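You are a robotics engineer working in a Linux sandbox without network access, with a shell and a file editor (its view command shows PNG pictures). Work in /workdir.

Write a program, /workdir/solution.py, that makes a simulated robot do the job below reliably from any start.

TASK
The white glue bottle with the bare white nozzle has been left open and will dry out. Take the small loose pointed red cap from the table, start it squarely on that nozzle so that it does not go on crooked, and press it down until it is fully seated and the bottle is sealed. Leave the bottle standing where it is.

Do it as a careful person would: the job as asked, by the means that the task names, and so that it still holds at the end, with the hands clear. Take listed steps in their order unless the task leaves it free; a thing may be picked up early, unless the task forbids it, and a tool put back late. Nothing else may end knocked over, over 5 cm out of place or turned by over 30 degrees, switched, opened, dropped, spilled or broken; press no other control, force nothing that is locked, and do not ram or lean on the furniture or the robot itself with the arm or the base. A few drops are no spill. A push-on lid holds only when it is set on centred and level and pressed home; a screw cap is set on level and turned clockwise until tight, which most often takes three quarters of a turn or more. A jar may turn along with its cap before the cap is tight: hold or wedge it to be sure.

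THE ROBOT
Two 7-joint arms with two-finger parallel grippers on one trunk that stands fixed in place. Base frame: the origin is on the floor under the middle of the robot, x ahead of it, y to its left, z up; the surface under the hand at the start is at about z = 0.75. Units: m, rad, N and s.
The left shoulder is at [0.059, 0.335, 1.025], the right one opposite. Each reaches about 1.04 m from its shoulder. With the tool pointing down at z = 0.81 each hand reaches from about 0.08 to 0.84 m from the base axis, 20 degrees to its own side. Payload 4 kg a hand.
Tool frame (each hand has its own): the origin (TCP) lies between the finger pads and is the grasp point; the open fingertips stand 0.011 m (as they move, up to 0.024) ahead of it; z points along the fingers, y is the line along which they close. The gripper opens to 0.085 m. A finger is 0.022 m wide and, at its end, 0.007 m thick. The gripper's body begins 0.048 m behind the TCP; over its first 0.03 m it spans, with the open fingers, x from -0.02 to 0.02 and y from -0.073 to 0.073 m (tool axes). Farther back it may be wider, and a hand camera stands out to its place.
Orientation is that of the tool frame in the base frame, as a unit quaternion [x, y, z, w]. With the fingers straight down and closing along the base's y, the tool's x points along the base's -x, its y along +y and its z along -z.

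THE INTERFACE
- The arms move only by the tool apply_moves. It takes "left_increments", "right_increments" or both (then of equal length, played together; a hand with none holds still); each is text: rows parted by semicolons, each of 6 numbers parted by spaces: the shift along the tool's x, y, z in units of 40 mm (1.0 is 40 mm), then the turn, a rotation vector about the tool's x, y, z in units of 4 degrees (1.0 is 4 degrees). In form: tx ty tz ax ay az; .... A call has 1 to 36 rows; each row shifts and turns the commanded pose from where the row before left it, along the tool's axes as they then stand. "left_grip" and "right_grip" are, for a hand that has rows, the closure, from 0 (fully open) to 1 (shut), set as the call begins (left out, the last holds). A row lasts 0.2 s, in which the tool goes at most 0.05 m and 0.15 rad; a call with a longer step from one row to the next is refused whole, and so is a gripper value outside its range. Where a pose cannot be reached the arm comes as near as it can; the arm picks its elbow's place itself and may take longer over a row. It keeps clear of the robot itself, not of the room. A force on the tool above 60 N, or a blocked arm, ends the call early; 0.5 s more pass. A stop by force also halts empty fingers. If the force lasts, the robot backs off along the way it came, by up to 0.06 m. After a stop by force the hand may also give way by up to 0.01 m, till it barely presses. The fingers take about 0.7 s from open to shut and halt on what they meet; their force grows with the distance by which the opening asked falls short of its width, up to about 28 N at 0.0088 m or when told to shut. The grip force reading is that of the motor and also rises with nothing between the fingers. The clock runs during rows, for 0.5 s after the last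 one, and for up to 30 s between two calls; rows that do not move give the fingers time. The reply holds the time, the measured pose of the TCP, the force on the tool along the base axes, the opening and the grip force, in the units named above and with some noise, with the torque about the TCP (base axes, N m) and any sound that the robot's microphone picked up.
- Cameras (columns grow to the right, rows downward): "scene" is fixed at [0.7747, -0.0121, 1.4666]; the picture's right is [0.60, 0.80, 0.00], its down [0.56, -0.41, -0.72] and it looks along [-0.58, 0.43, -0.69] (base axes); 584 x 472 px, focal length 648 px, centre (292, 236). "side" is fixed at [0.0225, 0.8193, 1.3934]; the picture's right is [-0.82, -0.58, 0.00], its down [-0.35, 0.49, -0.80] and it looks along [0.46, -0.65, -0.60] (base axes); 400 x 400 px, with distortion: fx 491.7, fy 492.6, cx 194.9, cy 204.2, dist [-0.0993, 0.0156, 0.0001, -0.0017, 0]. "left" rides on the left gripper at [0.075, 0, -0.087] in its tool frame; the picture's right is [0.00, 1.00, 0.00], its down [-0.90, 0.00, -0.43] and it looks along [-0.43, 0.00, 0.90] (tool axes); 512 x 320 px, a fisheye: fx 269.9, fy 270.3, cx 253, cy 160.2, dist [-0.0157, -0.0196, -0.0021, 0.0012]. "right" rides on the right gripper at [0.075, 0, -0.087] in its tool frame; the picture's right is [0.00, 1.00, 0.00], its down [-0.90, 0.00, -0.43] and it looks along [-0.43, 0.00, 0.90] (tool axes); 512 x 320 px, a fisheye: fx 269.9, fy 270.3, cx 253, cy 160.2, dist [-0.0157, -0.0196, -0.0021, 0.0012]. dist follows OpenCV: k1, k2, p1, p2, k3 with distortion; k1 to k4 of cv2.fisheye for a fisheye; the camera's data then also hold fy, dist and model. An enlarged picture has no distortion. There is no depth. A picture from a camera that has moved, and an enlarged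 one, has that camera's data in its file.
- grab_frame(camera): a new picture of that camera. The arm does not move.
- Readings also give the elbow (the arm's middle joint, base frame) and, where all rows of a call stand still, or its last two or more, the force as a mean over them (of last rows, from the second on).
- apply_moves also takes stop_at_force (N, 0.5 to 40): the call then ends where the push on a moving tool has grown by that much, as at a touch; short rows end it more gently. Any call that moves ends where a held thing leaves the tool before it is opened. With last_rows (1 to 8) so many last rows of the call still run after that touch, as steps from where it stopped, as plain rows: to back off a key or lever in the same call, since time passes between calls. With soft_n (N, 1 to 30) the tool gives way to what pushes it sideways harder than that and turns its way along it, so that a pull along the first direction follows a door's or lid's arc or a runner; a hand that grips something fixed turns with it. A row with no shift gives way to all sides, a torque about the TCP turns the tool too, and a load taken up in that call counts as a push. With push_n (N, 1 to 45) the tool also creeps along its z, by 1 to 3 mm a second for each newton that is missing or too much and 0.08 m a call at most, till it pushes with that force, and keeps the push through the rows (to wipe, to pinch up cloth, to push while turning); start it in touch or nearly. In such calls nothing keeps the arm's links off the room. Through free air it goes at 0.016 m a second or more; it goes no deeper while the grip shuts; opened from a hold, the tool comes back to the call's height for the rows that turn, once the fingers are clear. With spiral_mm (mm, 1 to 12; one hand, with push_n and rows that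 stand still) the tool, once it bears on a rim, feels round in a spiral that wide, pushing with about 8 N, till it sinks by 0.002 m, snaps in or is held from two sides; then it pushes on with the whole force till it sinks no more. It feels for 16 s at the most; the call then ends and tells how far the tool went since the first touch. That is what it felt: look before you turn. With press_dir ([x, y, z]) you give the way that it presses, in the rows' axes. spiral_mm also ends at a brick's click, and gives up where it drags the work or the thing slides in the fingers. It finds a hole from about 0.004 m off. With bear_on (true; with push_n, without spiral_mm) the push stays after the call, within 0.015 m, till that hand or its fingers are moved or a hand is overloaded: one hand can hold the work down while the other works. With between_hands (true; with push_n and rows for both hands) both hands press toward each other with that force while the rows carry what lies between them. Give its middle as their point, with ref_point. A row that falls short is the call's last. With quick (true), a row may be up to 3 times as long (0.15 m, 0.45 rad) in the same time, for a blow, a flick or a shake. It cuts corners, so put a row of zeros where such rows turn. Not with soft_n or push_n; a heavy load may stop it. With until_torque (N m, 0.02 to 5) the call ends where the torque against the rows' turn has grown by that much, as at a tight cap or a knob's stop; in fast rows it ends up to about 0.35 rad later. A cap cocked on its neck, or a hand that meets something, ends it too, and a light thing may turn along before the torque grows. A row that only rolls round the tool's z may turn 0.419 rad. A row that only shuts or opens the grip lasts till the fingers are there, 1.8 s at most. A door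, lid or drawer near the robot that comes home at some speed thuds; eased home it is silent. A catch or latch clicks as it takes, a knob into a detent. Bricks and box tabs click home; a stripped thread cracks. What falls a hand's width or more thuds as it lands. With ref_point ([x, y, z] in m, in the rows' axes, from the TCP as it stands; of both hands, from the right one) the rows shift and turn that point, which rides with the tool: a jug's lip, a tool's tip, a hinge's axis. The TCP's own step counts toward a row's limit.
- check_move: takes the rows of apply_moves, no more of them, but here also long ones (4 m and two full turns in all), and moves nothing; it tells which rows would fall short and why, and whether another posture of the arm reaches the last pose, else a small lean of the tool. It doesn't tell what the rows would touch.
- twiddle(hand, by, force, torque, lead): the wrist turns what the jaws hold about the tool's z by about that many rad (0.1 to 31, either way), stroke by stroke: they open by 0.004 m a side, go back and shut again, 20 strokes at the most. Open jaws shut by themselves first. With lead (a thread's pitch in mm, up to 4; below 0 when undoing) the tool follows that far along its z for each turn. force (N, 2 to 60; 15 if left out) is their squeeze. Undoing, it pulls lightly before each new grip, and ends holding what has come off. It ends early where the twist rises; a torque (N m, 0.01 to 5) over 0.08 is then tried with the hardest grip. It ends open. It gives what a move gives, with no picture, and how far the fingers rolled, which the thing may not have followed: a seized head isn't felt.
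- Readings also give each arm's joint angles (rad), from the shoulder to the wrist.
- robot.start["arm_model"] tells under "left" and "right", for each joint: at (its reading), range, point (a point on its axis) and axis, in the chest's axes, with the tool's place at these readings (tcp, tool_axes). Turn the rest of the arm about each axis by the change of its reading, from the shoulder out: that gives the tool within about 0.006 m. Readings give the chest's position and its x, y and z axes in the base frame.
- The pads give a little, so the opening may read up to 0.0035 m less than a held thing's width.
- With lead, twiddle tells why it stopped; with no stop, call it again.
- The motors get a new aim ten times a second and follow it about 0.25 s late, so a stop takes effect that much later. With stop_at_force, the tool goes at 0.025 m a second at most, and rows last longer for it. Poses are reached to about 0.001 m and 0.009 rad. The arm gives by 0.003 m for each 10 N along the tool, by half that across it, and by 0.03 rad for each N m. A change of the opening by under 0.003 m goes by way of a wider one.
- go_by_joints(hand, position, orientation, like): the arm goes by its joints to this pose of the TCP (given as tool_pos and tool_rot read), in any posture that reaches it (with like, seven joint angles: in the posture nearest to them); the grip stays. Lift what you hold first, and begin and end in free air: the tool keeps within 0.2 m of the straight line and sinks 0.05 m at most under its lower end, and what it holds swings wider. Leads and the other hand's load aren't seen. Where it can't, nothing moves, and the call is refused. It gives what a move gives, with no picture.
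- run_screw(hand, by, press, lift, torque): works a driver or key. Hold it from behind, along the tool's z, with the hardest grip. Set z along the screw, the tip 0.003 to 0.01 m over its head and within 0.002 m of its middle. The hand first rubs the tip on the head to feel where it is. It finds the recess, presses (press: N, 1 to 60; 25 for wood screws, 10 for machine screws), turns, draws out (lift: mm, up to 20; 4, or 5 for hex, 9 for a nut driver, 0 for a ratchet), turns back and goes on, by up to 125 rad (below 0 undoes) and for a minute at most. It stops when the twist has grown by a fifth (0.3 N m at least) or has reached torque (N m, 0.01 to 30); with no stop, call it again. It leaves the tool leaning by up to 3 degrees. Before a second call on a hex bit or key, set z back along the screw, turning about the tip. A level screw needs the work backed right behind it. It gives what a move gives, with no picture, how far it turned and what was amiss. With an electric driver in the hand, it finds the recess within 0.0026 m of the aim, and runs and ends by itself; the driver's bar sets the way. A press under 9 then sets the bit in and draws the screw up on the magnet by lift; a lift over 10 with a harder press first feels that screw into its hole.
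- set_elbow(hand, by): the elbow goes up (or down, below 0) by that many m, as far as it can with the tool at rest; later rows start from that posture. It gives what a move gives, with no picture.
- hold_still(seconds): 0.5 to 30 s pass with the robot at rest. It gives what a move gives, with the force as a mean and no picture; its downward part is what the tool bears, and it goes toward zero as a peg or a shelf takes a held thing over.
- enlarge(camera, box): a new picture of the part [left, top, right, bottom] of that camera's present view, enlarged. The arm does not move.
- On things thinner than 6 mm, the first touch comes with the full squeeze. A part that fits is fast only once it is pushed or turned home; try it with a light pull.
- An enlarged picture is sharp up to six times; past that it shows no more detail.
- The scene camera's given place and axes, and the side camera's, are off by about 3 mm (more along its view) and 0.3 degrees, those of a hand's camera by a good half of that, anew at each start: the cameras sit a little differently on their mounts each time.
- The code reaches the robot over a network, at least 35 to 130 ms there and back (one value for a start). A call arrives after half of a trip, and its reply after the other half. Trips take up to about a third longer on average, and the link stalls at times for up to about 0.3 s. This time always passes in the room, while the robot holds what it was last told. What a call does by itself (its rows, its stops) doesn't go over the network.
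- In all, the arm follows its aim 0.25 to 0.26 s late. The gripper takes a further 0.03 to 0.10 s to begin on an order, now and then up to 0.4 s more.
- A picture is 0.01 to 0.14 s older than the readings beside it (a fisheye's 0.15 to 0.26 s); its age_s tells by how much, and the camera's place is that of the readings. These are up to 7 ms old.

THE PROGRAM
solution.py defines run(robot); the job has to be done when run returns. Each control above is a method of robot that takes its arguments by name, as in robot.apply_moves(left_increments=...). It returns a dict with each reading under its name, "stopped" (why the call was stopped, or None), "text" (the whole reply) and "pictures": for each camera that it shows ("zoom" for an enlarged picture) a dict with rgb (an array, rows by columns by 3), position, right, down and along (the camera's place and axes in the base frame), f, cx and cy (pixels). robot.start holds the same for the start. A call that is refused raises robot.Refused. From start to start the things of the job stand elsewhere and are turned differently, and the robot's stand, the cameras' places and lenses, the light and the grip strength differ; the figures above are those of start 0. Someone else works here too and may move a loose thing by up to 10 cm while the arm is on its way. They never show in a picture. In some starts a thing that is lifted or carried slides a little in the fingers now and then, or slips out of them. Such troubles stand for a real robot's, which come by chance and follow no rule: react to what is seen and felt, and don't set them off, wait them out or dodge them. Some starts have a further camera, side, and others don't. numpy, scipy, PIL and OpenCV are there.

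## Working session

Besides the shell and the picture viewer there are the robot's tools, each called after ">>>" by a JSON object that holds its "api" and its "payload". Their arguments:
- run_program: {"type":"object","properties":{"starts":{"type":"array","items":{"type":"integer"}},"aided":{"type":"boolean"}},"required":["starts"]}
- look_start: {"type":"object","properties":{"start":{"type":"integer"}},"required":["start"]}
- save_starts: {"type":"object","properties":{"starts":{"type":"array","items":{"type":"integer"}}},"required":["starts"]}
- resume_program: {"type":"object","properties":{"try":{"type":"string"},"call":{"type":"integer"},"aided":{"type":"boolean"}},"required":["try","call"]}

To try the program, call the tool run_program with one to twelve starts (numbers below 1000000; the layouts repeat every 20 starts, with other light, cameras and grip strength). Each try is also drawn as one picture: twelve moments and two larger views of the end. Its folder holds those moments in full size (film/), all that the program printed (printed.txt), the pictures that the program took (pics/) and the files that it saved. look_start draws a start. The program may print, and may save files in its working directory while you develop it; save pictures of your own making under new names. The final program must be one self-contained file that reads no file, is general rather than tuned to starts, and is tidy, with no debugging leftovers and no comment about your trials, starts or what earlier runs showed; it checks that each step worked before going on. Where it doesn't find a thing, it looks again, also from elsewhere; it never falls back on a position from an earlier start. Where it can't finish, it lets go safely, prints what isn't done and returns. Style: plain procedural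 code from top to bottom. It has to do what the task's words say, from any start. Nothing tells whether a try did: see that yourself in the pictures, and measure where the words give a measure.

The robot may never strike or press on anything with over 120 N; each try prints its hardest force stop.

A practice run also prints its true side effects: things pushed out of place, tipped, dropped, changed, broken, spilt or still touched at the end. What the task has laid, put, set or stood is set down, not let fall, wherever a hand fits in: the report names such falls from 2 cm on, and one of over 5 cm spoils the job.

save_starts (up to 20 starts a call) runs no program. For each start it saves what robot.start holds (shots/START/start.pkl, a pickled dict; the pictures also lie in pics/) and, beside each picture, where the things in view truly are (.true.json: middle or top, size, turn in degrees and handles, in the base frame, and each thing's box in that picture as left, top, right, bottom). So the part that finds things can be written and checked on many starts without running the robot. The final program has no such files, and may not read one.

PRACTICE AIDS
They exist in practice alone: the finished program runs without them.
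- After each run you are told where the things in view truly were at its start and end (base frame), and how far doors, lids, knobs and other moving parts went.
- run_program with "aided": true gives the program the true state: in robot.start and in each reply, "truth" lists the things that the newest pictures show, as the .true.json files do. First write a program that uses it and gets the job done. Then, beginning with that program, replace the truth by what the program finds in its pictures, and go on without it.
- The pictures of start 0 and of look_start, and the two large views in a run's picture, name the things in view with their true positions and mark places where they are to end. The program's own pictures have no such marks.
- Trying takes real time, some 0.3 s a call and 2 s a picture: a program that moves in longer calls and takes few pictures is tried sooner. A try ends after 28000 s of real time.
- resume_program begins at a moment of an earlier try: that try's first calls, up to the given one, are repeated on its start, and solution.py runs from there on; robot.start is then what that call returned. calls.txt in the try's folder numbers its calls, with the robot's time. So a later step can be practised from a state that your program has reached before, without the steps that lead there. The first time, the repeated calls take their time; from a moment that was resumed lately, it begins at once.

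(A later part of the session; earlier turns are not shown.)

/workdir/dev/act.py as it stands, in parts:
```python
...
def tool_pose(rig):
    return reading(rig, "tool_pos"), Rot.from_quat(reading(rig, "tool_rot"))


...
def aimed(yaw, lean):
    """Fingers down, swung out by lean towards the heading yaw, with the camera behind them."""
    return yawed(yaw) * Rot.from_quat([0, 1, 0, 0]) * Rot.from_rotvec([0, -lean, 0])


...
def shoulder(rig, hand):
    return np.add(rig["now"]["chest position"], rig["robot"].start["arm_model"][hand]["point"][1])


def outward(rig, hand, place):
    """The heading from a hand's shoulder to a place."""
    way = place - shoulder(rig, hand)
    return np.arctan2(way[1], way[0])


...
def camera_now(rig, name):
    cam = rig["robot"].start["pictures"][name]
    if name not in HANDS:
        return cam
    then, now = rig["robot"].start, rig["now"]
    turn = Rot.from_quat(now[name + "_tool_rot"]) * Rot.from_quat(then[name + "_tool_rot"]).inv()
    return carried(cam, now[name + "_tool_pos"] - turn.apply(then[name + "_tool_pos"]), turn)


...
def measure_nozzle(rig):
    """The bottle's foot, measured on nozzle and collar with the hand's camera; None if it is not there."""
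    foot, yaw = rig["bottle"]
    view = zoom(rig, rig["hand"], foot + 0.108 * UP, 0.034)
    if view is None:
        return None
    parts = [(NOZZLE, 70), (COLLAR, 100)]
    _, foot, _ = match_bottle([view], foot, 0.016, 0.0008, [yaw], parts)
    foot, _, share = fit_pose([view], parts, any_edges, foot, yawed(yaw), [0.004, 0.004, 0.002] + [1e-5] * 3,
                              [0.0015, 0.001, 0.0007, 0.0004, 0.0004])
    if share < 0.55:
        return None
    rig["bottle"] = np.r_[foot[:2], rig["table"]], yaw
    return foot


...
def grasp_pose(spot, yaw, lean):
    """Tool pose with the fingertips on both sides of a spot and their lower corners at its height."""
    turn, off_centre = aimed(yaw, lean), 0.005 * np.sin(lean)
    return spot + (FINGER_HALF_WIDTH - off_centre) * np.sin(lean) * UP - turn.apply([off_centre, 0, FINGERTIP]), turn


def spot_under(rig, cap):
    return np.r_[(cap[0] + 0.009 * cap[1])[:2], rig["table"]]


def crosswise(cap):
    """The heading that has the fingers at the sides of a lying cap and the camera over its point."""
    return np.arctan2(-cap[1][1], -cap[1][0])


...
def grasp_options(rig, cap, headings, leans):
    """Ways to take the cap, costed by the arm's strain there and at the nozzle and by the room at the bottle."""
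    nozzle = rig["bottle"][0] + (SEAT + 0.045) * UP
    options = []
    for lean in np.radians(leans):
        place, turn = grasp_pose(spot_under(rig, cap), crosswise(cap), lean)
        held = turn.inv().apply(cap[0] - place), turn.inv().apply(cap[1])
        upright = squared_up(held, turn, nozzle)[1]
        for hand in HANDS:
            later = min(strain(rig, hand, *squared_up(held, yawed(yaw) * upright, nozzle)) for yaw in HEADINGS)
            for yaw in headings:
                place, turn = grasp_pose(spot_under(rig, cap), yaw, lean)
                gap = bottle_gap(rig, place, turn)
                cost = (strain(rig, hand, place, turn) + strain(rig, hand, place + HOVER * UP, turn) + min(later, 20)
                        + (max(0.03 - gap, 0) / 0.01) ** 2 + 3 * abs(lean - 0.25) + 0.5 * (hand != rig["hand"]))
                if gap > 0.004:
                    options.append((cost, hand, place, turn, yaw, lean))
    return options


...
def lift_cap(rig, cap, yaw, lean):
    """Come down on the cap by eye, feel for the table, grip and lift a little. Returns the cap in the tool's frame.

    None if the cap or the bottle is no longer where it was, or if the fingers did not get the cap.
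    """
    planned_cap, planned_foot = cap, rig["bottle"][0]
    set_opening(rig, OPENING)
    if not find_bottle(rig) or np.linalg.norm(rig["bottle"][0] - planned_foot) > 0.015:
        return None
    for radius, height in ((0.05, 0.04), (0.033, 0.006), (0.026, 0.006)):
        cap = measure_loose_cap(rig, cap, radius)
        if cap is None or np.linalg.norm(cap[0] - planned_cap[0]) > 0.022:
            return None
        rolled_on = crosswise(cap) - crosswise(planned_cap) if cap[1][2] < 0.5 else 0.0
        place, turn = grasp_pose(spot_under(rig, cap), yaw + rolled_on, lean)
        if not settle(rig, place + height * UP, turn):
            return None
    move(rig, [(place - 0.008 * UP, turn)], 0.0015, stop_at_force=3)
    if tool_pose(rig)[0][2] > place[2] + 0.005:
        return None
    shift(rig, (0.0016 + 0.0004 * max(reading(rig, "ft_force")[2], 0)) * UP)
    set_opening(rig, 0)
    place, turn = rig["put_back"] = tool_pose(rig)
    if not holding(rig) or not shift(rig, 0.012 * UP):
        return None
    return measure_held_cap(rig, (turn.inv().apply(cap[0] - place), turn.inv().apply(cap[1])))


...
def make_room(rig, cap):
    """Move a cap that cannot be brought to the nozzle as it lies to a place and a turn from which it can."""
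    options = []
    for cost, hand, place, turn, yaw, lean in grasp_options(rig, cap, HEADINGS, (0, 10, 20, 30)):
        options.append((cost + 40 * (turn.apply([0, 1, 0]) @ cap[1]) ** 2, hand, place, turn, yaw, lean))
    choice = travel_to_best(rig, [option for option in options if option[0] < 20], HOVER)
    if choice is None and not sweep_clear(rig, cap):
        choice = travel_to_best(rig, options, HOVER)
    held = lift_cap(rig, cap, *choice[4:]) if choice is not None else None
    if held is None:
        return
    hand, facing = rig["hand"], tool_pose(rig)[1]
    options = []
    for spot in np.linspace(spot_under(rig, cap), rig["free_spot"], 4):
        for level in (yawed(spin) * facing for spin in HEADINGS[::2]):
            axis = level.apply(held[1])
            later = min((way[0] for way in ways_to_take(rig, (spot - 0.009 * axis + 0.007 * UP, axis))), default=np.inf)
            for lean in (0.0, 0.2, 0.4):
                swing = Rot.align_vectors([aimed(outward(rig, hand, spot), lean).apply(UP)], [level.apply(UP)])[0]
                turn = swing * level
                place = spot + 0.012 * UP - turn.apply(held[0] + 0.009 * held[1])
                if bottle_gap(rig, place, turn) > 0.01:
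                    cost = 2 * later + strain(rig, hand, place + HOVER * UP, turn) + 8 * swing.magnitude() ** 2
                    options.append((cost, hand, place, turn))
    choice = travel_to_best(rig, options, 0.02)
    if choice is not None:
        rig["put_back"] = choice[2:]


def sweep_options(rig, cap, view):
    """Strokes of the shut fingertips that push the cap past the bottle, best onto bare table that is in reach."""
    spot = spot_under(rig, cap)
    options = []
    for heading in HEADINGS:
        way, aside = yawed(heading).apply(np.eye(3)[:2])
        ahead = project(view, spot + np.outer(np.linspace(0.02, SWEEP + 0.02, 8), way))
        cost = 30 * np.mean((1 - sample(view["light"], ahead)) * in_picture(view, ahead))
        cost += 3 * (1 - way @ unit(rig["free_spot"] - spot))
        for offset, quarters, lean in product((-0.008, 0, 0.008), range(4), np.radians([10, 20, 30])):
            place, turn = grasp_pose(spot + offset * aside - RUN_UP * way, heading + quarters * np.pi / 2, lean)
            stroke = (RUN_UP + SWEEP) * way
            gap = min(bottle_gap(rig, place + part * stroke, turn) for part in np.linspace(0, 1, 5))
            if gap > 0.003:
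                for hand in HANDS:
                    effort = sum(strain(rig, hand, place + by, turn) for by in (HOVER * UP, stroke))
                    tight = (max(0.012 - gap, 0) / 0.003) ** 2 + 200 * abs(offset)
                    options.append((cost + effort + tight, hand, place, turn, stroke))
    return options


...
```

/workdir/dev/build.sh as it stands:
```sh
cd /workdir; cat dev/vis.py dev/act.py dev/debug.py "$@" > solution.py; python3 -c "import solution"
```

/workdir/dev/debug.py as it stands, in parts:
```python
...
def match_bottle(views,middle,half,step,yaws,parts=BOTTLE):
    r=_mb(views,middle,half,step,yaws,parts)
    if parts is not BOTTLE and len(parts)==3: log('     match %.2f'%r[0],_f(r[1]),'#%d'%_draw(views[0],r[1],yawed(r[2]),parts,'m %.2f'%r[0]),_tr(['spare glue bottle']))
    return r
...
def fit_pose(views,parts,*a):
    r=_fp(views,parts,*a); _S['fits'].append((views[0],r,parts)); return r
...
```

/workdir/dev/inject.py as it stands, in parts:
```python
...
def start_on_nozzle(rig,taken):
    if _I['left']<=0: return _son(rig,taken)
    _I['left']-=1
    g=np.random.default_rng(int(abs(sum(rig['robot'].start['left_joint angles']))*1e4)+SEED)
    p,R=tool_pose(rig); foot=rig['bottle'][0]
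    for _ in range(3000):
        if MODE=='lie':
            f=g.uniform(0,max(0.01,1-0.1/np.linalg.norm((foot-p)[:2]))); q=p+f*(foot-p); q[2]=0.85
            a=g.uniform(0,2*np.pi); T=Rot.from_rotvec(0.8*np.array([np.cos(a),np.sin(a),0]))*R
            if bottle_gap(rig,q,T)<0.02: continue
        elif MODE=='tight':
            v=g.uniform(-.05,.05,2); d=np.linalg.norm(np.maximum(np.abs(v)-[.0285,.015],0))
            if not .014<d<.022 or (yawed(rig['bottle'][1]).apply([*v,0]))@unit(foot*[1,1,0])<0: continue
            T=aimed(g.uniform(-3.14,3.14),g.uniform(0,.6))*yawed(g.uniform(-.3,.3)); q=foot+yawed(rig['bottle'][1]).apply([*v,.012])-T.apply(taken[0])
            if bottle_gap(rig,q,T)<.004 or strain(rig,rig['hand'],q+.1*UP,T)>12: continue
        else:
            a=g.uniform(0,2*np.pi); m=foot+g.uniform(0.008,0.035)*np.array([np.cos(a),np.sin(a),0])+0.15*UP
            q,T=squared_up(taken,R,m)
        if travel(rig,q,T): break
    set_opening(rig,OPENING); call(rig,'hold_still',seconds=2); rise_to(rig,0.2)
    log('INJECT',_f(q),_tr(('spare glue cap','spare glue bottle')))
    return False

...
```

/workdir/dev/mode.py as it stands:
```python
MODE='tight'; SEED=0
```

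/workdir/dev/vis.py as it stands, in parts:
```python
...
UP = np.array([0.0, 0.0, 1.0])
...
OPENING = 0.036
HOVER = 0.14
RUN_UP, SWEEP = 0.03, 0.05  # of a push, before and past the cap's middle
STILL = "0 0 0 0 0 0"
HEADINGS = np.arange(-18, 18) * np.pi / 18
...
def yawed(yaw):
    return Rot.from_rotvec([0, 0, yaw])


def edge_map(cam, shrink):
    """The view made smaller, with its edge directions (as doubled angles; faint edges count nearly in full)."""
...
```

```bash
cd /workdir; awk '$1+0>=109 && $1+0<=133 || $2+0>=109 && $2+0<=133 || $1+0>=211 && $1+0<=232 || $2+0>=211 && $2+0<=232 || $1+0>=252 && $1+0<=272 || $2+0>=252 && $2+0<=272' runs/023_start53/log.txt | grep -v resting | cut -c1-230; echo; grep -h "travel_to_best (" runs/02[13]_start*/log.txt | wc -l; for f in runs/01[6-9]_start*/log.txt runs/02[013]_start*/log.txt; do awk -v f=$f '/travel_to_best \(/{t=$0} /lift_cap|pick_cap|take_cap/{n=split(t,a,","); print f, a[n-0], substr($0,1,90)}' $f; done 2>/dev/null | grep -v "\-0\.9[0-9]*\])" | cut -c1-220 | head -40
```

```text
109.5 travel_to_best (14.6,right,[0.7304, 0.0301, 0.7764],R[-0.01, 0.47, -0.88],1.58,0.489)  [0.73, 0.031, 0.9156][0.1, 0.0, -0.3] T [0.734, 0.026, 0.756] t97
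111.4 measure_loose_cap ([0.7331, 0.0386, 0.7555],[0.0073, -0.9926, -0.1211])   T [0.734, 0.026, 0.756] t97
117.9 measure_loose_cap ([0.7334, 0.0378, 0.7575],[0.0034, -0.9926, -0.1214])   T [0.734, 0.026, 0.756] t97
120.5 measure_loose_cap ([0.7336, 0.0376, 0.7583],[0.0037, -0.992, -0.126])   T [0.734, 0.026, 0.756] t97
   ! 123.0 ['stopped in row 9 (right hand): the force on the tool changed by as much as was asked; the '] [0.7339, 0.0186, 0.7755] [-0.7, -0.4, 0.5] 0.0359
127.3 lift_cap None  [0.7371, 0.016, 0.7837][0.2, -4.5, 6.6] T [0.739, 0.03, 0.756] t98
132.3 let_go None  [0.7343, 0.0194, 0.9328][-0.2, -0.1, -0.1] T [0.744, 0.03, 0.756] t97
132.3 find_cap ([0.742, 0.0518, 0.7547],[-0.1743, -0.9771, -0.1223])   T [0.744, 0.03, 0.756] t97
132.3 travel_to_best None  [0.7343, 0.0194, 0.9328][-0.2, -0.1, -0.1] T [0.744, 0.03, 0.756] t97
211.3 travel_to_best (5.94,right,[0.7674, 0.0833, 0.7764],R[0.34, 0.33, -0.88],0.765,0.489)  [0.7668, 0.0833, 0.9161][0.5, 0.6, 0.4] T [0.775, 0.077, 0.756] t97
212.9 measure_loose_cap ([0.7832, 0.0868, 0.7553],[-0.7079, -0.6943, -0.1296])   T [0.775, 0.077, 0.756] t97
219.6 measure_loose_cap ([0.7833, 0.0866, 0.757],[-0.7084, -0.6935, -0.1313])   T [0.775, 0.077, 0.756] t97
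225.6 measure_loose_cap ([0.7832, 0.0859, 0.7578],[-0.7076, -0.6942, -0.1316])   T [0.775, 0.077, 0.756] t97
   ! 227.9 ['stopped in row 7 (right hand): the force on the tool changed by as much as was asked; the '] [0.77, 0.0735, 0.7754] [-0.8, 1.1, 1.0] 0.0357
   ! 231.7 ['stopped in row 4 (right hand): the held thing left the tool; the commanded pose is now the'] [0.7701, 0.0735, 0.7768] [0.3, 0.1, 1.2] 0.0
231.7 lift_cap None  [0.7701, 0.0735, 0.7768][0.3, 0.1, 1.2] T [0.845, 0.148, 0.756] t97
252.1 travel_to_best (3.96,left,[0.8363, 0.1607, 0.7764],R[0.43, -0.19, -0.88],-0.426,0.489)  [0.8369, 0.1605, 0.9174][-0.7, -0.6, 0.2] T [0.845, 0.148, 0.756] t97
253.6 measure_loose_cap ([0.8589, 0.141, 0.7543],[-0.9026, 0.4122, -0.1237])   T [0.845, 0.148, 0.756] t97
259.2 measure_loose_cap ([0.8583, 0.1418, 0.7559],[-0.9051, 0.4071, -0.1229])   T [0.845, 0.148, 0.756] t97
261.9 measure_loose_cap ([0.8579, 0.1414, 0.7572],[-0.905, 0.4062, -0.1266])   T [0.845, 0.148, 0.756] t97
   ! 265.5 ['stopped in row 9 (left hand): the force on the tool changed by as much as was asked; the c'] [0.8417, 0.1484, 0.7754] [-0.5, -0.7, 1.2] 0.036
271.1 measure_held_cap ([-0.0081, -0.0007, 0.0267],[0.9553, 0.0156, -0.2953]) #42 sh 73 72 74 72 73 72 59 80 54 73 72 74 55 72 70 46 72 48 52 73 50 54 c [0.8477, 0.145, 0.767] t100.9 w 0.0157 T [0.844, 0.147, 0.769] t98
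271.1 lift_cap ([-0.0081, -0.0007, 0.0267],[0.9553, 0.0156, -0.2953])  [0.8411, 0.1484, 0.7891][-0.5, 0.4, 0.8] T [0.844, 0.147, 0.769] t98

74
runs/021_start40/log.txt  0.756] t97 140.0 lift_cap ([-0.006, -0.0008, 0.0258],[0.921, -0.0646, -0.3842])  [0.3942, 0.3392, 0.7
runs/021_start40/log.txt  0.756] t97 193.3 lift_cap ([-0.0049, -0.0011, 0.0253],[0.9342, 0.0079, -0.3566])  [0.3985, 0.4018, 0.
runs/021_start44/log.txt  0.756] t97 195.2 lift_cap ([-0.0081, 0.0002, 0.0233],[0.9992, 0.0198, -0.0352])  [0.6289, -0.1971, 0.
runs/021_start47/log.txt  0.763] t0 50.8 lift_cap ([0.0038, -0.0011, 0.0272],[-0.4566, 0.1267, -0.8806])  [0.6956, 0.0097, 0.7
runs/023_start41/log.txt  0.756] t97 149.8 lift_cap ([-0.0074, -0.001, 0.0205],[0.9941, 0.0788, 0.074])  [0.6425, -0.0479, 0.78
runs/023_start44/log.txt  0.756] t97 157.6 lift_cap ([-0.0077, -0.0001, 0.0204],[0.9963, -0.0102, 0.0859])  [0.6714, -0.1667, 0
runs/023_start47/log.txt  0.756] t97 138.1 lift_cap ([-0.0073, 0.0013, 0.0224],[0.9986, -0.042, -0.0332])  [0.5743, -0.1939, 0.
runs/023_start49/log.txt  0.756] t97 143.8 lift_cap ([-0.0087, 0.0008, 0.0259],[0.9988, -0.042, -0.0238])  [0.5564, -0.1313, 0.
runs/023_start53/log.txt  0.756] t97 127.3 lift_cap None  [0.7371, 0.016, 0.7837][0.2, -4.5, 6.6] T [0.739, 0.03, 0.756] t98
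runs/023_start53/log.txt  0.756] t97 175.1 lift_cap ([0.0098, -0.0003, 0.0149],[-0.7849, -0.0038, 0.6196])  [0.743, 0.0391, 0.7
runs/023_start53/log.txt  0.756] t97 231.7 lift_cap None  [0.7701, 0.0735, 0.7768][0.3, 0.1, 1.2] T [0.845, 0.148, 0.756] t97
runs/023_start53/log.txt  0.756] t97 271.1 lift_cap ([-0.0081, -0.0007, 0.0267],[0.9553, 0.0156, -0.2953])  [0.8411, 0.1484, 0.
runs/023_start56/log.txt  0.756] t97 118.3 lift_cap ([0.0073, -0.0006, 0.0178],[-0.9716, 0.078, 0.2234])  [0.6206, 0.0135, 0.78
runs/023_start56/log.txt  0.756] t97 175.1 lift_cap ([-0.008, -0.0005, 0.0219],[0.9798, -0.0022, -0.2])  [0.6607, 0.0227, 0.788
```

```bash
cd /workdir; grep -v "resting\|match" runs/023_start47/log.txt | cut -c1-190 | awk '/noreach/{n++; if(n>6 && n<33) next} {print}' | sed -n 10,70p; echo; grep -n "nozzle None" -B6 -A6 runs/023_start44/log.txt | cut -c1-200 | head -50
```

```text
     noreach left ([0.534, -0.1636, 0.7866],R[-0.18, -0.53, -0.83]) 11 (row 5: joint 7 at its end (1 is at the shoulder); short by 0.028 m and 0.175 ra
INJECT [0.534, -0.1636, 0.7866]  T [0.53, -0.175, 0.763] t0 [0.496, -0.214, 0.814] t0
70.2 let_go None  [0.5343, -0.1645, 0.9503][0.3, 0.4, 0.8] T [0.53, -0.175, 0.763] t0
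70.2 find_cap ([0.5345, -0.1712, 0.7465],[0.0062, -0.0093, 0.9999])   T [0.53, -0.175, 0.763] t0
70.2 park True  [0.3597, -0.4196, 1.1308][-0.4, -0.4, -0.2] T [0.53, -0.175, 0.763] t0
76.3 travel_to_best (3.9,left,[0.5045, -0.1567, 0.7763],R[-0.0, -0.34, -0.94],[0.08, 0.0, 0.0])  [0.5047, -0.1558, 0.9167][0.6, -0.3, -0.2] T [0.53, -0.175, 0.763] t0
76.3 measure_loose_cap ([0.532, -0.1774, 0.7472],[-0.0002, -0.0078, 1.0])   T [0.53, -0.175, 0.763] t0
98.4 sweep_clear True  [0.5829, -0.1616, 0.9401][-0.1, -0.7, -0.2] T [0.577, -0.193, 0.756] t97
100.4 let_go None  [0.5829, -0.1616, 0.9401][0.6, -0.6, 0.6] T [0.577, -0.193, 0.756] t97
100.4 find_cap ([0.5705, -0.1838, 0.7527],[0.8969, -0.4245, -0.1239])   T [0.577, -0.193, 0.756] t97
109.7 park True  [0.3594, 0.4199, 1.1305][0.3, -0.5, 0.3] T [0.577, -0.193, 0.756] t97
     noreach right ([0.5816, -0.189, 0.7755],R[-0.16, 0.07, -0.98]) 10 (row 4: joint 6, 7 at its end (1 is at the shoulder); short by 0.039 m and 0.297
118.9 travel_to_best (10,right,[0.5816, -0.189, 0.7755],R[-0.16, 0.07, -0.98],2.7,0.175)  [0.5817, -0.1897, 0.9155][-0.4, -0.4, 0.0] T [0.577, -0.193, 0.756] t97
120.9 measure_loose_cap ([0.5634, -0.189, 0.7538],[0.8975, -0.4232, -0.1243])   T [0.577, -0.193, 0.756] t97
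127.6 measure_loose_cap ([0.5638, -0.1889, 0.7553],[0.8963, -0.4252, -0.1257])   T [0.577, -0.193, 0.756] t97
130.1 measure_loose_cap ([0.5638, -0.1888, 0.7557],[0.8972, -0.4228, -0.1279])   T [0.577, -0.193, 0.756] t97
   ! 132.6 ['stopped in row 9 (right hand): the force on the tool changed by as much as was asked; the '] [0.5745, -0.1946, 0.7747] [0.1, -0.4, 0.6] 0.0355
138.1 measure_held_cap ([-0.0073, 0.0013, 0.0224],[0.9986, -0.042, -0.0332]) #20 sh 82 83 46 79 85 46 c [0.5751, -0.195, 0.7658] t98.4 w 0.0154 T [0.577, -0.194, 0.768] t98
138.1 lift_cap ([-0.0073, 0.0013, 0.0224],[0.9986, -0.042, -0.0332])  [0.5743, -0.1939, 0.7883][0.2, -0.7, -0.2] T [0.577, -0.194, 0.768] t98
145.0 travel_to_best (2.8,right,[0.4825, -0.1988, 0.8667],R[0.84, -0.54, -0.03])  [0.4815, -0.2, 0.9101][0.0, 1.5, -0.1] T [0.499, -0.21, 0.916] t1
145.0 measure_held_cap ([-0.0088, 0.0018, 0.0213],[0.9973, -0.0722, -0.0101]) #21 sh 84 94 48 86 94 73 c [0.4989, -0.2123, 0.913] t2.1 w 0.0154 T [0.499, -0.21, 0.916] t1
145.0 measure_nozzle [0.4947, -0.2153, 0.7487] #22 sh 71  T [0.496, -0.214, 0.814] t0
150.7 measure_held_cap ([-0.0086, 0.0015, 0.0211],[0.9976, -0.0587, -0.0357]) #23 sh 86 90 49 86 90 47 c [0.4941, -0.2147, 0.9021] t0.9 w 0.0154 T [0.494, -0.213, 0.904] t1
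150.7 measure_nozzle [0.4951, -0.2156, 0.7482] #24 sh 82  T [0.496, -0.214, 0.814] t0
   ! 156.9 ['stopped in row 3 (right hand): the force on the tool changed by as much as was asked; the '] [0.4769, -0.2043, 0.8711] [0.5, 0.7, 0.8] 0.0154
158.0 lower_onto_nozzle True  [0.477, -0.2042, 0.8711][0.0, 0.7, 1.0] T [0.494, -0.214, 0.877] t1
161.6 park True  [0.3594, 0.42, 1.1305][0.1, 0.0, -0.1] T [0.495, -0.214, 0.873] t0
     noreach right ([0.4951, -0.2156, 0.9076],R[0.0, 0.0, -1.0]) 9 (row 1: the arm would meet the robot's body; short by 0.01 m and 0.0 rad; anothe
     noreach right ([0.4951, -0.2156, 0.9076],R[0.0, 0.0, -1.0]) 15 (row 1: the arm would meet the robot's body; short by 0.01 m and 0.0 rad; anothe
     noreach right ([0.4951, -0.2156, 0.9076],R[0.0, 0.0, -1.0]) 9 (row 1: the arm would meet the robot's body; short by 0.01 m and 0.0 rad; anothe
     noreach right ([0.4951, -0.2156, 0.9076],R[0.0, 0.0, -1.0]) 15 (row 1: the arm would meet the robot's body; short by 0.01 m and 0.0 rad; anothe
     noreach right ([0.4778, -0.2047, 1.0487],R[0.84, -0.54, -0.03]) 2 (row 1: the arm would meet the robot's body; short by 0.029 m and 0.0 rad; anoth
     noreach right ([0.4778, -0.2047, 1.0487],R[0.84, -0.54, -0.03]) 2 (row 1: the arm would meet the robot's body; short by 0.039 m and 0.14 rad; anot
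     noreach right ([0.4778, -0.2047, 1.0487],R[0.84, -0.54, -0.03]) 2 (row 1: the arm would meet the robot's body; short by 0.03 m and 0.105 rad; anot
170.4 park True  [0.3604, -0.42, 1.13][0.3, 0.1, -0.1] T [0.495, -0.214, 0.873] t0
170.4 park True  [0.3604, -0.42, 1.13][0.3, 0.1, -0.1] T [0.495, -0.214, 0.873] t0
177.8 travel_to_best (5.6,left,[0.494, -0.2143, 0.9075],R[0.04, -0.05, -1.0],-0.873,0.0698)  [0.4955, -0.2144, 0.9273][1.0, 0.0, -0.6] T [0.495, -0.214, 0.873] t0
177.8 measure_cap_on_bottle ([0.4957, -0.2139, 0.7523],0.00117,0.0349) #25 sh 95 98  T [0.495, -0.214, 0.873] t0
   ! 190.7 ['heard: snap'] [0.4957, -0.215, 0.9081] [-0.5, 1.1, 12.0] 0.0001
190.7 press_home None  [0.4957, -0.215, 0.9081][-0.5, 1.1, 12.0] T [0.495, -0.215, 0.872] t0
193.8 measure_cap_on_bottle ([0.4957, -0.214, 0.7525],4.52e-05,0.0217) #26 sh 91 96  T [0.495, -0.215, 0.872] t0
193.8 seat_cap True  [0.4946, -0.2145, 0.9168][0.7, 0.0, 0.8] T [0.495, -0.215, 0.872] t0
196.9 let_go None  [0.4955, -0.2148, 0.9407][-0.1, -0.2, -1.0] T [0.495, -0.215, 0.872] t0

47-168.1 travel_to_best (2.8,right,[0.5209, -0.2197, 0.8646],R[0.87, -0.48, 0.09])  [0.5218, -0.2204, 0.9102][0.7, 0.5, -0.5] T [0.537, -0.227, 0.915] t10
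48-168.1 measure_held_cap ([-0.0114, 0.0011, 0.0166],[0.9673, -0.1399, 0.2118]) #21 sh 38 37 32 90 74 42 c [0.5389, -0.229, 0.9124] t10.5 w 0.0151 T [0.537, -0.227, 0.915] t10
49-168.1 measure_nozzle [0.5467, -0.2225, 0.7479] #22 sh 73  T [0.545, -0.221, 0.814] t0
50-172.2 measure_held_cap ([-0.0111, 0.001, 0.0166],[0.9741, -0.1364, 0.1803]) #23 sh 89 74 40 89 72 39 c [0.5461, -0.222, 0.9003] t1.9 w 0.0151 T [0.544, -0.22, 0.902] t2
51-172.2 measure_nozzle [0.5599, -0.2263, 0.7502] #24 sh 58  T [0.545, -0.221, 0.814] t0
52-174.7 measure_held_cap ([-0.0114, 0.0012, 0.0166],[0.9704, -0.1418, 0.1954]) #25 sh 88 77 35 89 76 39 c [0.5591, -0.2265, 0.9027] t0.9 w 0.0151 T [0.557, -0.225, 0.905] t2
53:174.7 measure_nozzle None #26 sh 49  T [0.545, -0.221, 0.814] t0
54-177.2 measure_held_cap ([-0.0116, 0.0011, 0.0177],[0.9747, -0.1309, 0.1811]) #27 sh 81 72 40 82 71 41 c [0.5603, -0.2273, 0.9452] t1.8 w 0.0151 T [0.557, -0.225, 0.947] t2
55-     match 0.06 [0.5439, -0.2263, 0.75] #28  T [0.545, -0.221, 0.814] t0
56-     match 0.30 [0.5439, -0.2135, 0.75] #29  T [0.545, -0.221, 0.814] t0
57-182.3 travel_to_best (2.58,right,[0.5267, -0.2043, 0.8668],R[0.85, -0.49, 0.18])  [0.5266, -0.2041, 0.9109][0.7, 0.5, 1.0] T [0.54, -0.211, 0.918] t2
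58-182.3 measure_held_cap ([-0.0111, 0.0011, 0.0165],[0.9733, -0.137, 0.1842]) #30 sh 92 76 45 92 76 42 c [0.5428, -0.2127, 0.9155] t0.5 w 0.0151 T [0.54, -0.211, 0.918] t2
59-182.3 measure_nozzle [0.543, -0.2204, 0.7514] #31 sh 59  T [0.545, -0.221, 0.814] t0
60-186.1 measure_held_cap ([-0.0109, 0.001, 0.0166],[0.9753, -0.1289, 0.1793]) #32 sh 82 76 34 84 75 39 c [0.5433, -0.2202, 0.9046] t0.5 w 0.0151 T [0.541, -0.218, 0.907] t2
61-186.1 measure_nozzle [0.5475, -0.2229, 0.7481] #33 sh 71  T [0.545, -0.221, 0.814] t0
62-190.8 measure_held_cap ([-0.0111, 0.0012, 0.0168],[0.9735, -0.1353, 0.1843]) #34 sh 89 72 39 88 76 40 c [0.5474, -0.2226, 0.9001] t0.1 w 0.0151 T [0.545, -0.221, 0.902] t3
63-190.8 measure_nozzle [0.5653, -0.223, 0.7487] #35 sh 62  T [0.545, -0.221, 0.814] t0
64-194.8 measure_held_cap ([-0.011, 0.0011, 0.0169],[0.9741, -0.1315, 0.1838]) #36 sh 92 73 36 92 77 40 c [0.5656, -0.2234, 0.901] t0.3 w 0.0151 T [0.563, -0.222, 0.903] t3
65:194.8 measure_nozzle None #37 sh 53  T [0.545, -0.221, 0.814] t0
66-197.2 measure_held_cap ([-0.0114, 0.0013, 0.017],[0.971, -0.1409, 0.1933]) #38 sh 88 70 39 89 69 40 c [0.5643, -0.2223, 0.9441] t0.5 w 0.0151 T [0.562, -0.22, 0.946] t3
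67-     match 0.02 [0.5797, -0.2214, 0.75] #39  T [0.545, -0.221, 0.814] t0
68-     match 0.05 [0.5493, -0.215, 0.75] #40  T [0.545, -0.221, 0.814] t0
69-     match 0.07 [0.5509, -0.239, 0.75] #41  T [0.545, -0.221, 0.814] t0
70-     match 0.31 [0.5394, -0.2298, 0.75] #42  T [0.545, -0.221, 0.814] t0
71-216.3 travel_to_best (2.54,right,[0.5229, -0.2207, 0.8666],R[0.85, -0.49, 0.19])  [0.523, -0.22, 0.9109][0.0, -0.2, 0.1] T [0.537, -0.227, 0.918] t2
```

```bash
cd /workdir; cat dev/z.py; python3 dev/z.py runs/023_start44 'fit0[23][2345].jpg' 4 330; grep "measure_nozzle\|lower_onto" runs/023_start44/log.txt | cut -c1-120
```

```text
import cv2,glob,numpy as np,sys
d=sys.argv[1]; pat=sys.argv[2] if len(sys.argv)>2 else 'pics/*zoom*.png'
n=int(sys.argv[3]) if len(sys.argv)>3 else 4
w=int(sys.argv[4]) if len(sys.argv)>4 else 400
f=sorted(glob.glob(d+'/'+pat))
ims=[]
for x in f:
    a=cv2.imread(x); s=w/max(a.shape[:2]); a=cv2.resize(a,None,fx=s,fy=s,interpolation=cv2.INTER_AREA); o=np.zeros((w,w,3),np.uint8); o[:a.shape[0],:a.shape[1]]=a[:w,:w]
    cv2.putText(o,(x.split('/')[1] if '*' in d or '[' in d else '')+' '+x.split('/')[-1][:-4],(2,12),0,.4,(0,255,0),1); ims.append(o)
while len(ims)%n: ims.append(ims[0]*0)
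cv2.imwrite('/tmp/a.png',np.vstack([np.hstack(ims[i:i+n]) for i in range(0,len(ims),n)]))
168.1 measure_nozzle [0.5467, -0.2225, 0.7479] #22 sh 73  T [0.545, -0.221, 0.814] t0
172.2 measure_nozzle [0.5599, -0.2263, 0.7502] #24 sh 58  T [0.545, -0.221, 0.814] t0
174.7 measure_nozzle None #26 sh 49  T [0.545, -0.221, 0.814] t0
182.3 measure_nozzle [0.543, -0.2204, 0.7514] #31 sh 59  T [0.545, -0.221, 0.814] t0
186.1 measure_nozzle [0.5475, -0.2229, 0.7481] #33 sh 71  T [0.545, -0.221, 0.814] t0
190.8 measure_nozzle [0.5653, -0.223, 0.7487] #35 sh 62  T [0.545, -0.221, 0.814] t0
194.8 measure_nozzle None #37 sh 53  T [0.545, -0.221, 0.814] t0
216.3 measure_nozzle [0.5473, -0.2229, 0.748] #44 sh 87  T [0.545, -0.221, 0.814] t0
219.1 measure_nozzle [0.5474, -0.2227, 0.7481] #46 sh 77  T [0.545, -0.221, 0.814] t0
226.8 lower_onto_nozzle True  [0.5304, -0.2134, 0.8702][-0.1, 0.2, 0.2] T [0.544, -0.22, 0.877] t2
```

View /tmp/a.png

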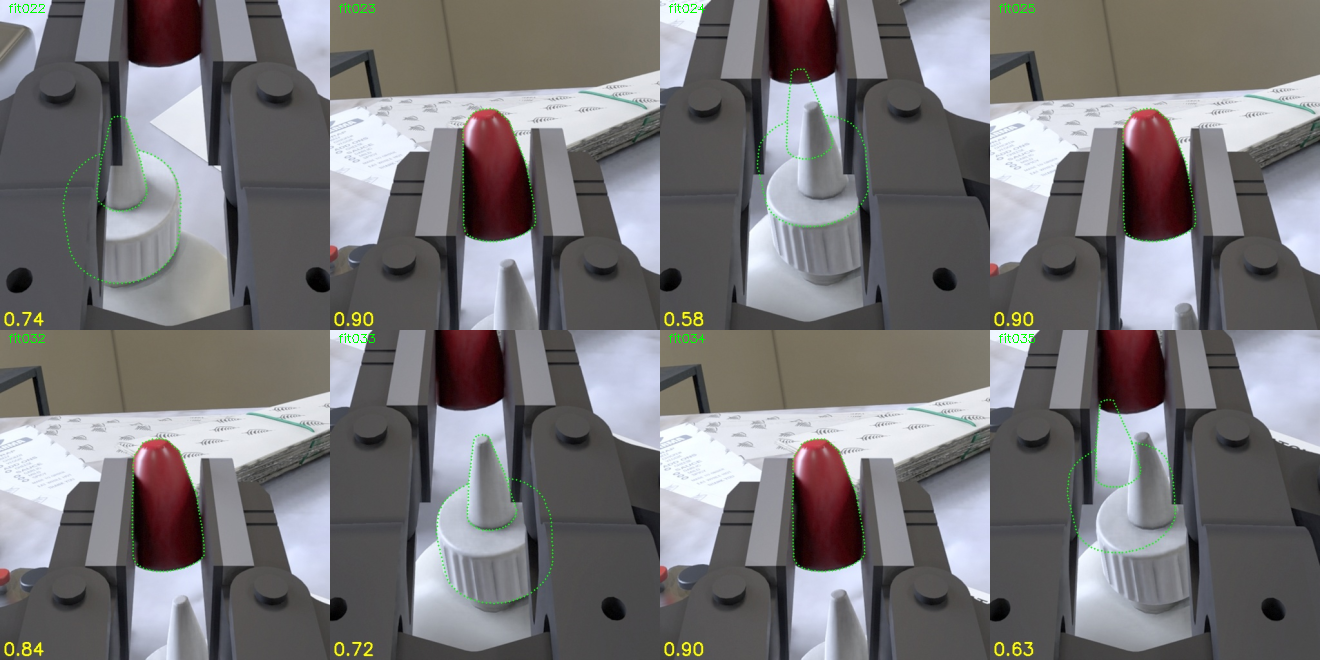

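```bash
cd /workdir/dev; cp act.py act_021.bak; python3 - <<'E'
s=open('act.py').read()
def rep(a,b,n=1):
    global s
    assert s.count(a)==n,(a,s.count(a)); s=s.replace(a,b)
rep('''    _, foot, _ = match_bottle([view], foot, 0.016, 0.0008, [yaw], parts)
    foot, _, share = fit_pose([view], parts, any_edges, foot, yawed(yaw), [0.004, 0.004, 0.002] + [1e-5] * 3,
                              [0.0015, 0.001, 0.0007, 0.0004, 0.0004])
''','''    guesses = [match_bottle([view], foot, half, 0.0008, [yaw], parts)[1] for half in (0.0032, 0.0096, 0.016)]
    fits = [fit_pose([view], parts, any_edges, guess, yawed(yaw), [0.004, 0.004, 0.002] + [1e-5] * 3,
                     [0.0015, 0.001, 0.0007, 0.0004, 0.0004]) for guess in guesses]
    foot, _, share = max(fits, key=lambda fit: fit[2])
''')
rep('''def crosswise(cap):''','''def cap_grasp(rig, cap, yaw, lean):
    """The grasp of a cap on the table. Fingers that lean over a lying one go nearer to its wide mouth."""
    ahead = yawed(yaw).apply([1, 0, 0])
    return grasp_pose(spot_under(rig, cap) + 0.022 * np.sin(lean) ** 2 * max(-ahead @ cap[1], 0) * ahead, yaw, lean)


def crosswise(cap):''')
rep('grasp_pose(spot_under(rig, cap), crosswise(cap), lean)','cap_grasp(rig, cap, crosswise(cap), lean)')
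rep('grasp_pose(spot_under(rig, cap), yaw, lean)','cap_grasp(rig, cap, yaw, lean)')
rep('grasp_pose(spot_under(rig, cap), yaw + rolled_on, lean)','cap_grasp(rig, cap, yaw + rolled_on, lean)')
rep('''                        + (max(0.03 - gap, 0) / 0.01) ** 2 + 3 * abs(lean - 0.25) + 0.5 * (hand != rig["hand"]))''',
'''                        + (max(0.03 - gap, 0) / 0.01) ** 2 + 3 * abs(lean - 0.25) + 20 * (lean > LOW_CAMERA)
                        + 0.5 * (hand != rig["hand"]))''')
rep('grasp_options(rig, cap, HEADINGS, (0, 10, 20, 30))','grasp_options(rig, cap, HEADINGS, (0, 10, 20, 30, 40))')
rep('np.radians([10, 20, 30])):\n            place, turn = grasp_pose(spot + offset','np.radians([10, 20, 30, 40])):\n            place, turn = grasp_pose(spot + offset')
rep('''+ 200 * abs(offset)
''','''+ 200 * abs(offset) + 20 * (lean > LOW_CAMERA)
''')
open('act.py','w').write(s)
v=open('vis.py').read()
v=v.replace('''HOVER = 0.14
''','''HOVER = 0.14
LOW_CAMERA = 0.6  # lean of the fingers beyond which the hand's camera comes close to the table
''')
open('vis.py','w').write(v)
d=open('debug.py').read()
open('mode.py','w').write("MODE='lie'; SEED=5\n")
E
awk 'length>120' act.py vis.py; cd ..; bash dev/build.sh dev/inject.py dev/mode.py; cat > /tmp/t.py <<'E'
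import sys,pickle,time; sys.path.insert(0,'/workdir'); import os; os.chdir('/tmp')
from solution import *
import solution as S
st=pickle.load(open('/workdir/shots/13/start.pkl','rb'))
class R: start=st
rig={"robot":R,"now":dict(st),"hand":"left","table":.75,"bottle":(np.array([.66,-.109,.75]),-2.28),"free_spot":np.array([.7,.078,.75])}
for cap in [(np.array([0.9107,0.0349,0.7571]),np.array([-0.322,-0.9388,-0.1219])),(np.array([0.9,0.03,0.75]),UP),(np.array([0.94,0.2,0.757]),np.array([.99,0,-.12]))]:
    t=time.time(); o=[x for x in grasp_options(rig,cap,HEADINGS,(0,10,20,30,40)) if np.isfinite(x[0])]
    print(len(o),[(round(x[0],1),x[1],round(x[4],2),round(x[5],2)) for x in sorted(o,key=lambda x:x[0])[:3]],time.time()-t)
    t=time.time(); o=[x for x in sweep_options(rig,cap,edge_map(st['pictures']['scene'],1)) if np.isfinite(x[0])]
    print('  sweep',len(o),[(round(x[0],1),x[1],np.round(x[4],3)) for x in sorted(o,key=lambda x:x[0])[:3]],time.time()-t)
E
python3 /tmp/t.py
```

```text
8 [(np.float64(26.0), 'left', np.float64(-0.35), np.float64(0.7)), (np.float64(26.5), 'left', np.float64(-0.52), np.float64(0.7)), (np.float64(26.7), 'left', np.float64(-0.17), np.float64(0.7))] 0.35141611099243164
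  sweep 46 [(np.float64(24.6), 'left', array([-0.075,  0.027,  0.   ])), (np.float64(25.2), 'left', array([-0.079,  0.014,  0.   ])), (np.float64(25.3), 'left', array([-0.069,  0.04 ,  0.   ]))] 2.810030221939087
11 [(np.float64(23.2), 'left', np.float64(-0.35), np.float64(0.7)), (np.float64(23.6), 'left', np.float64(-0.17), np.float64(0.7)), (np.float64(23.6), 'left', np.float64(-0.52), np.float64(0.7))] 0.35767245292663574
  sweep 66 [(np.float64(23.5), 'left', array([-0.075,  0.027,  0.   ])), (np.float64(24.0), 'left', array([-0.079,  0.014,  0.   ])), (np.float64(24.1), 'left', array([-0.069,  0.04 ,  0.   ]))] 2.632948160171509
6 [(np.float64(25.7), 'left', np.float64(-0.17), np.float64(0.7)), (np.float64(26.0), 'left', np.float64(0.0), np.float64(0.7)), (np.float64(26.3), 'left', np.float64(-0.35), np.float64(0.7))] 0.3530755043029785
  sweep 37 [(np.float64(23.7), 'left', array([-0.014, -0.079,  0.   ])), (np.float64(24.0), 'left', array([-0.027, -0.075,  0.   ])), (np.float64(24.5), 'left', array([-0.014, -0.079,  0.   ]))] 2.6253156661987305
```

```bash
cd /workdir/dev; python3 - <<'E'
s=open('inject.py').read()
s=s.replace("""        elif MODE=='tight':""","""        elif MODE=='far':
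            sh=shoulder(rig,rig['hand']); a=outward(rig,rig['hand'],p)+g.uniform(0.03,.2); T=aimed(a,.8)*yawed(g.uniform(-.3,.3))
            q=np.r_[sh[:2]+g.uniform(.88,.9)*np.array([np.cos(a),np.sin(a)]),.79]
        elif MODE=='tight':""")
s=s.replace("    p,R=tool_pose(rig); foot","    global MODE\n    if MODE=='mix': MODE='far' if rig['bottle'][0][1]<0.1 and g.uniform()<.45 else 'lie'\n    p,R=tool_pose(rig); foot")
open('inject.py','w').write(s)
open('mode.py','w').write("MODE='mix'; SEED=5\n")
E
cd ..; bash dev/build.sh dev/inject.py dev/mode.py
```

```text
(no output)
```

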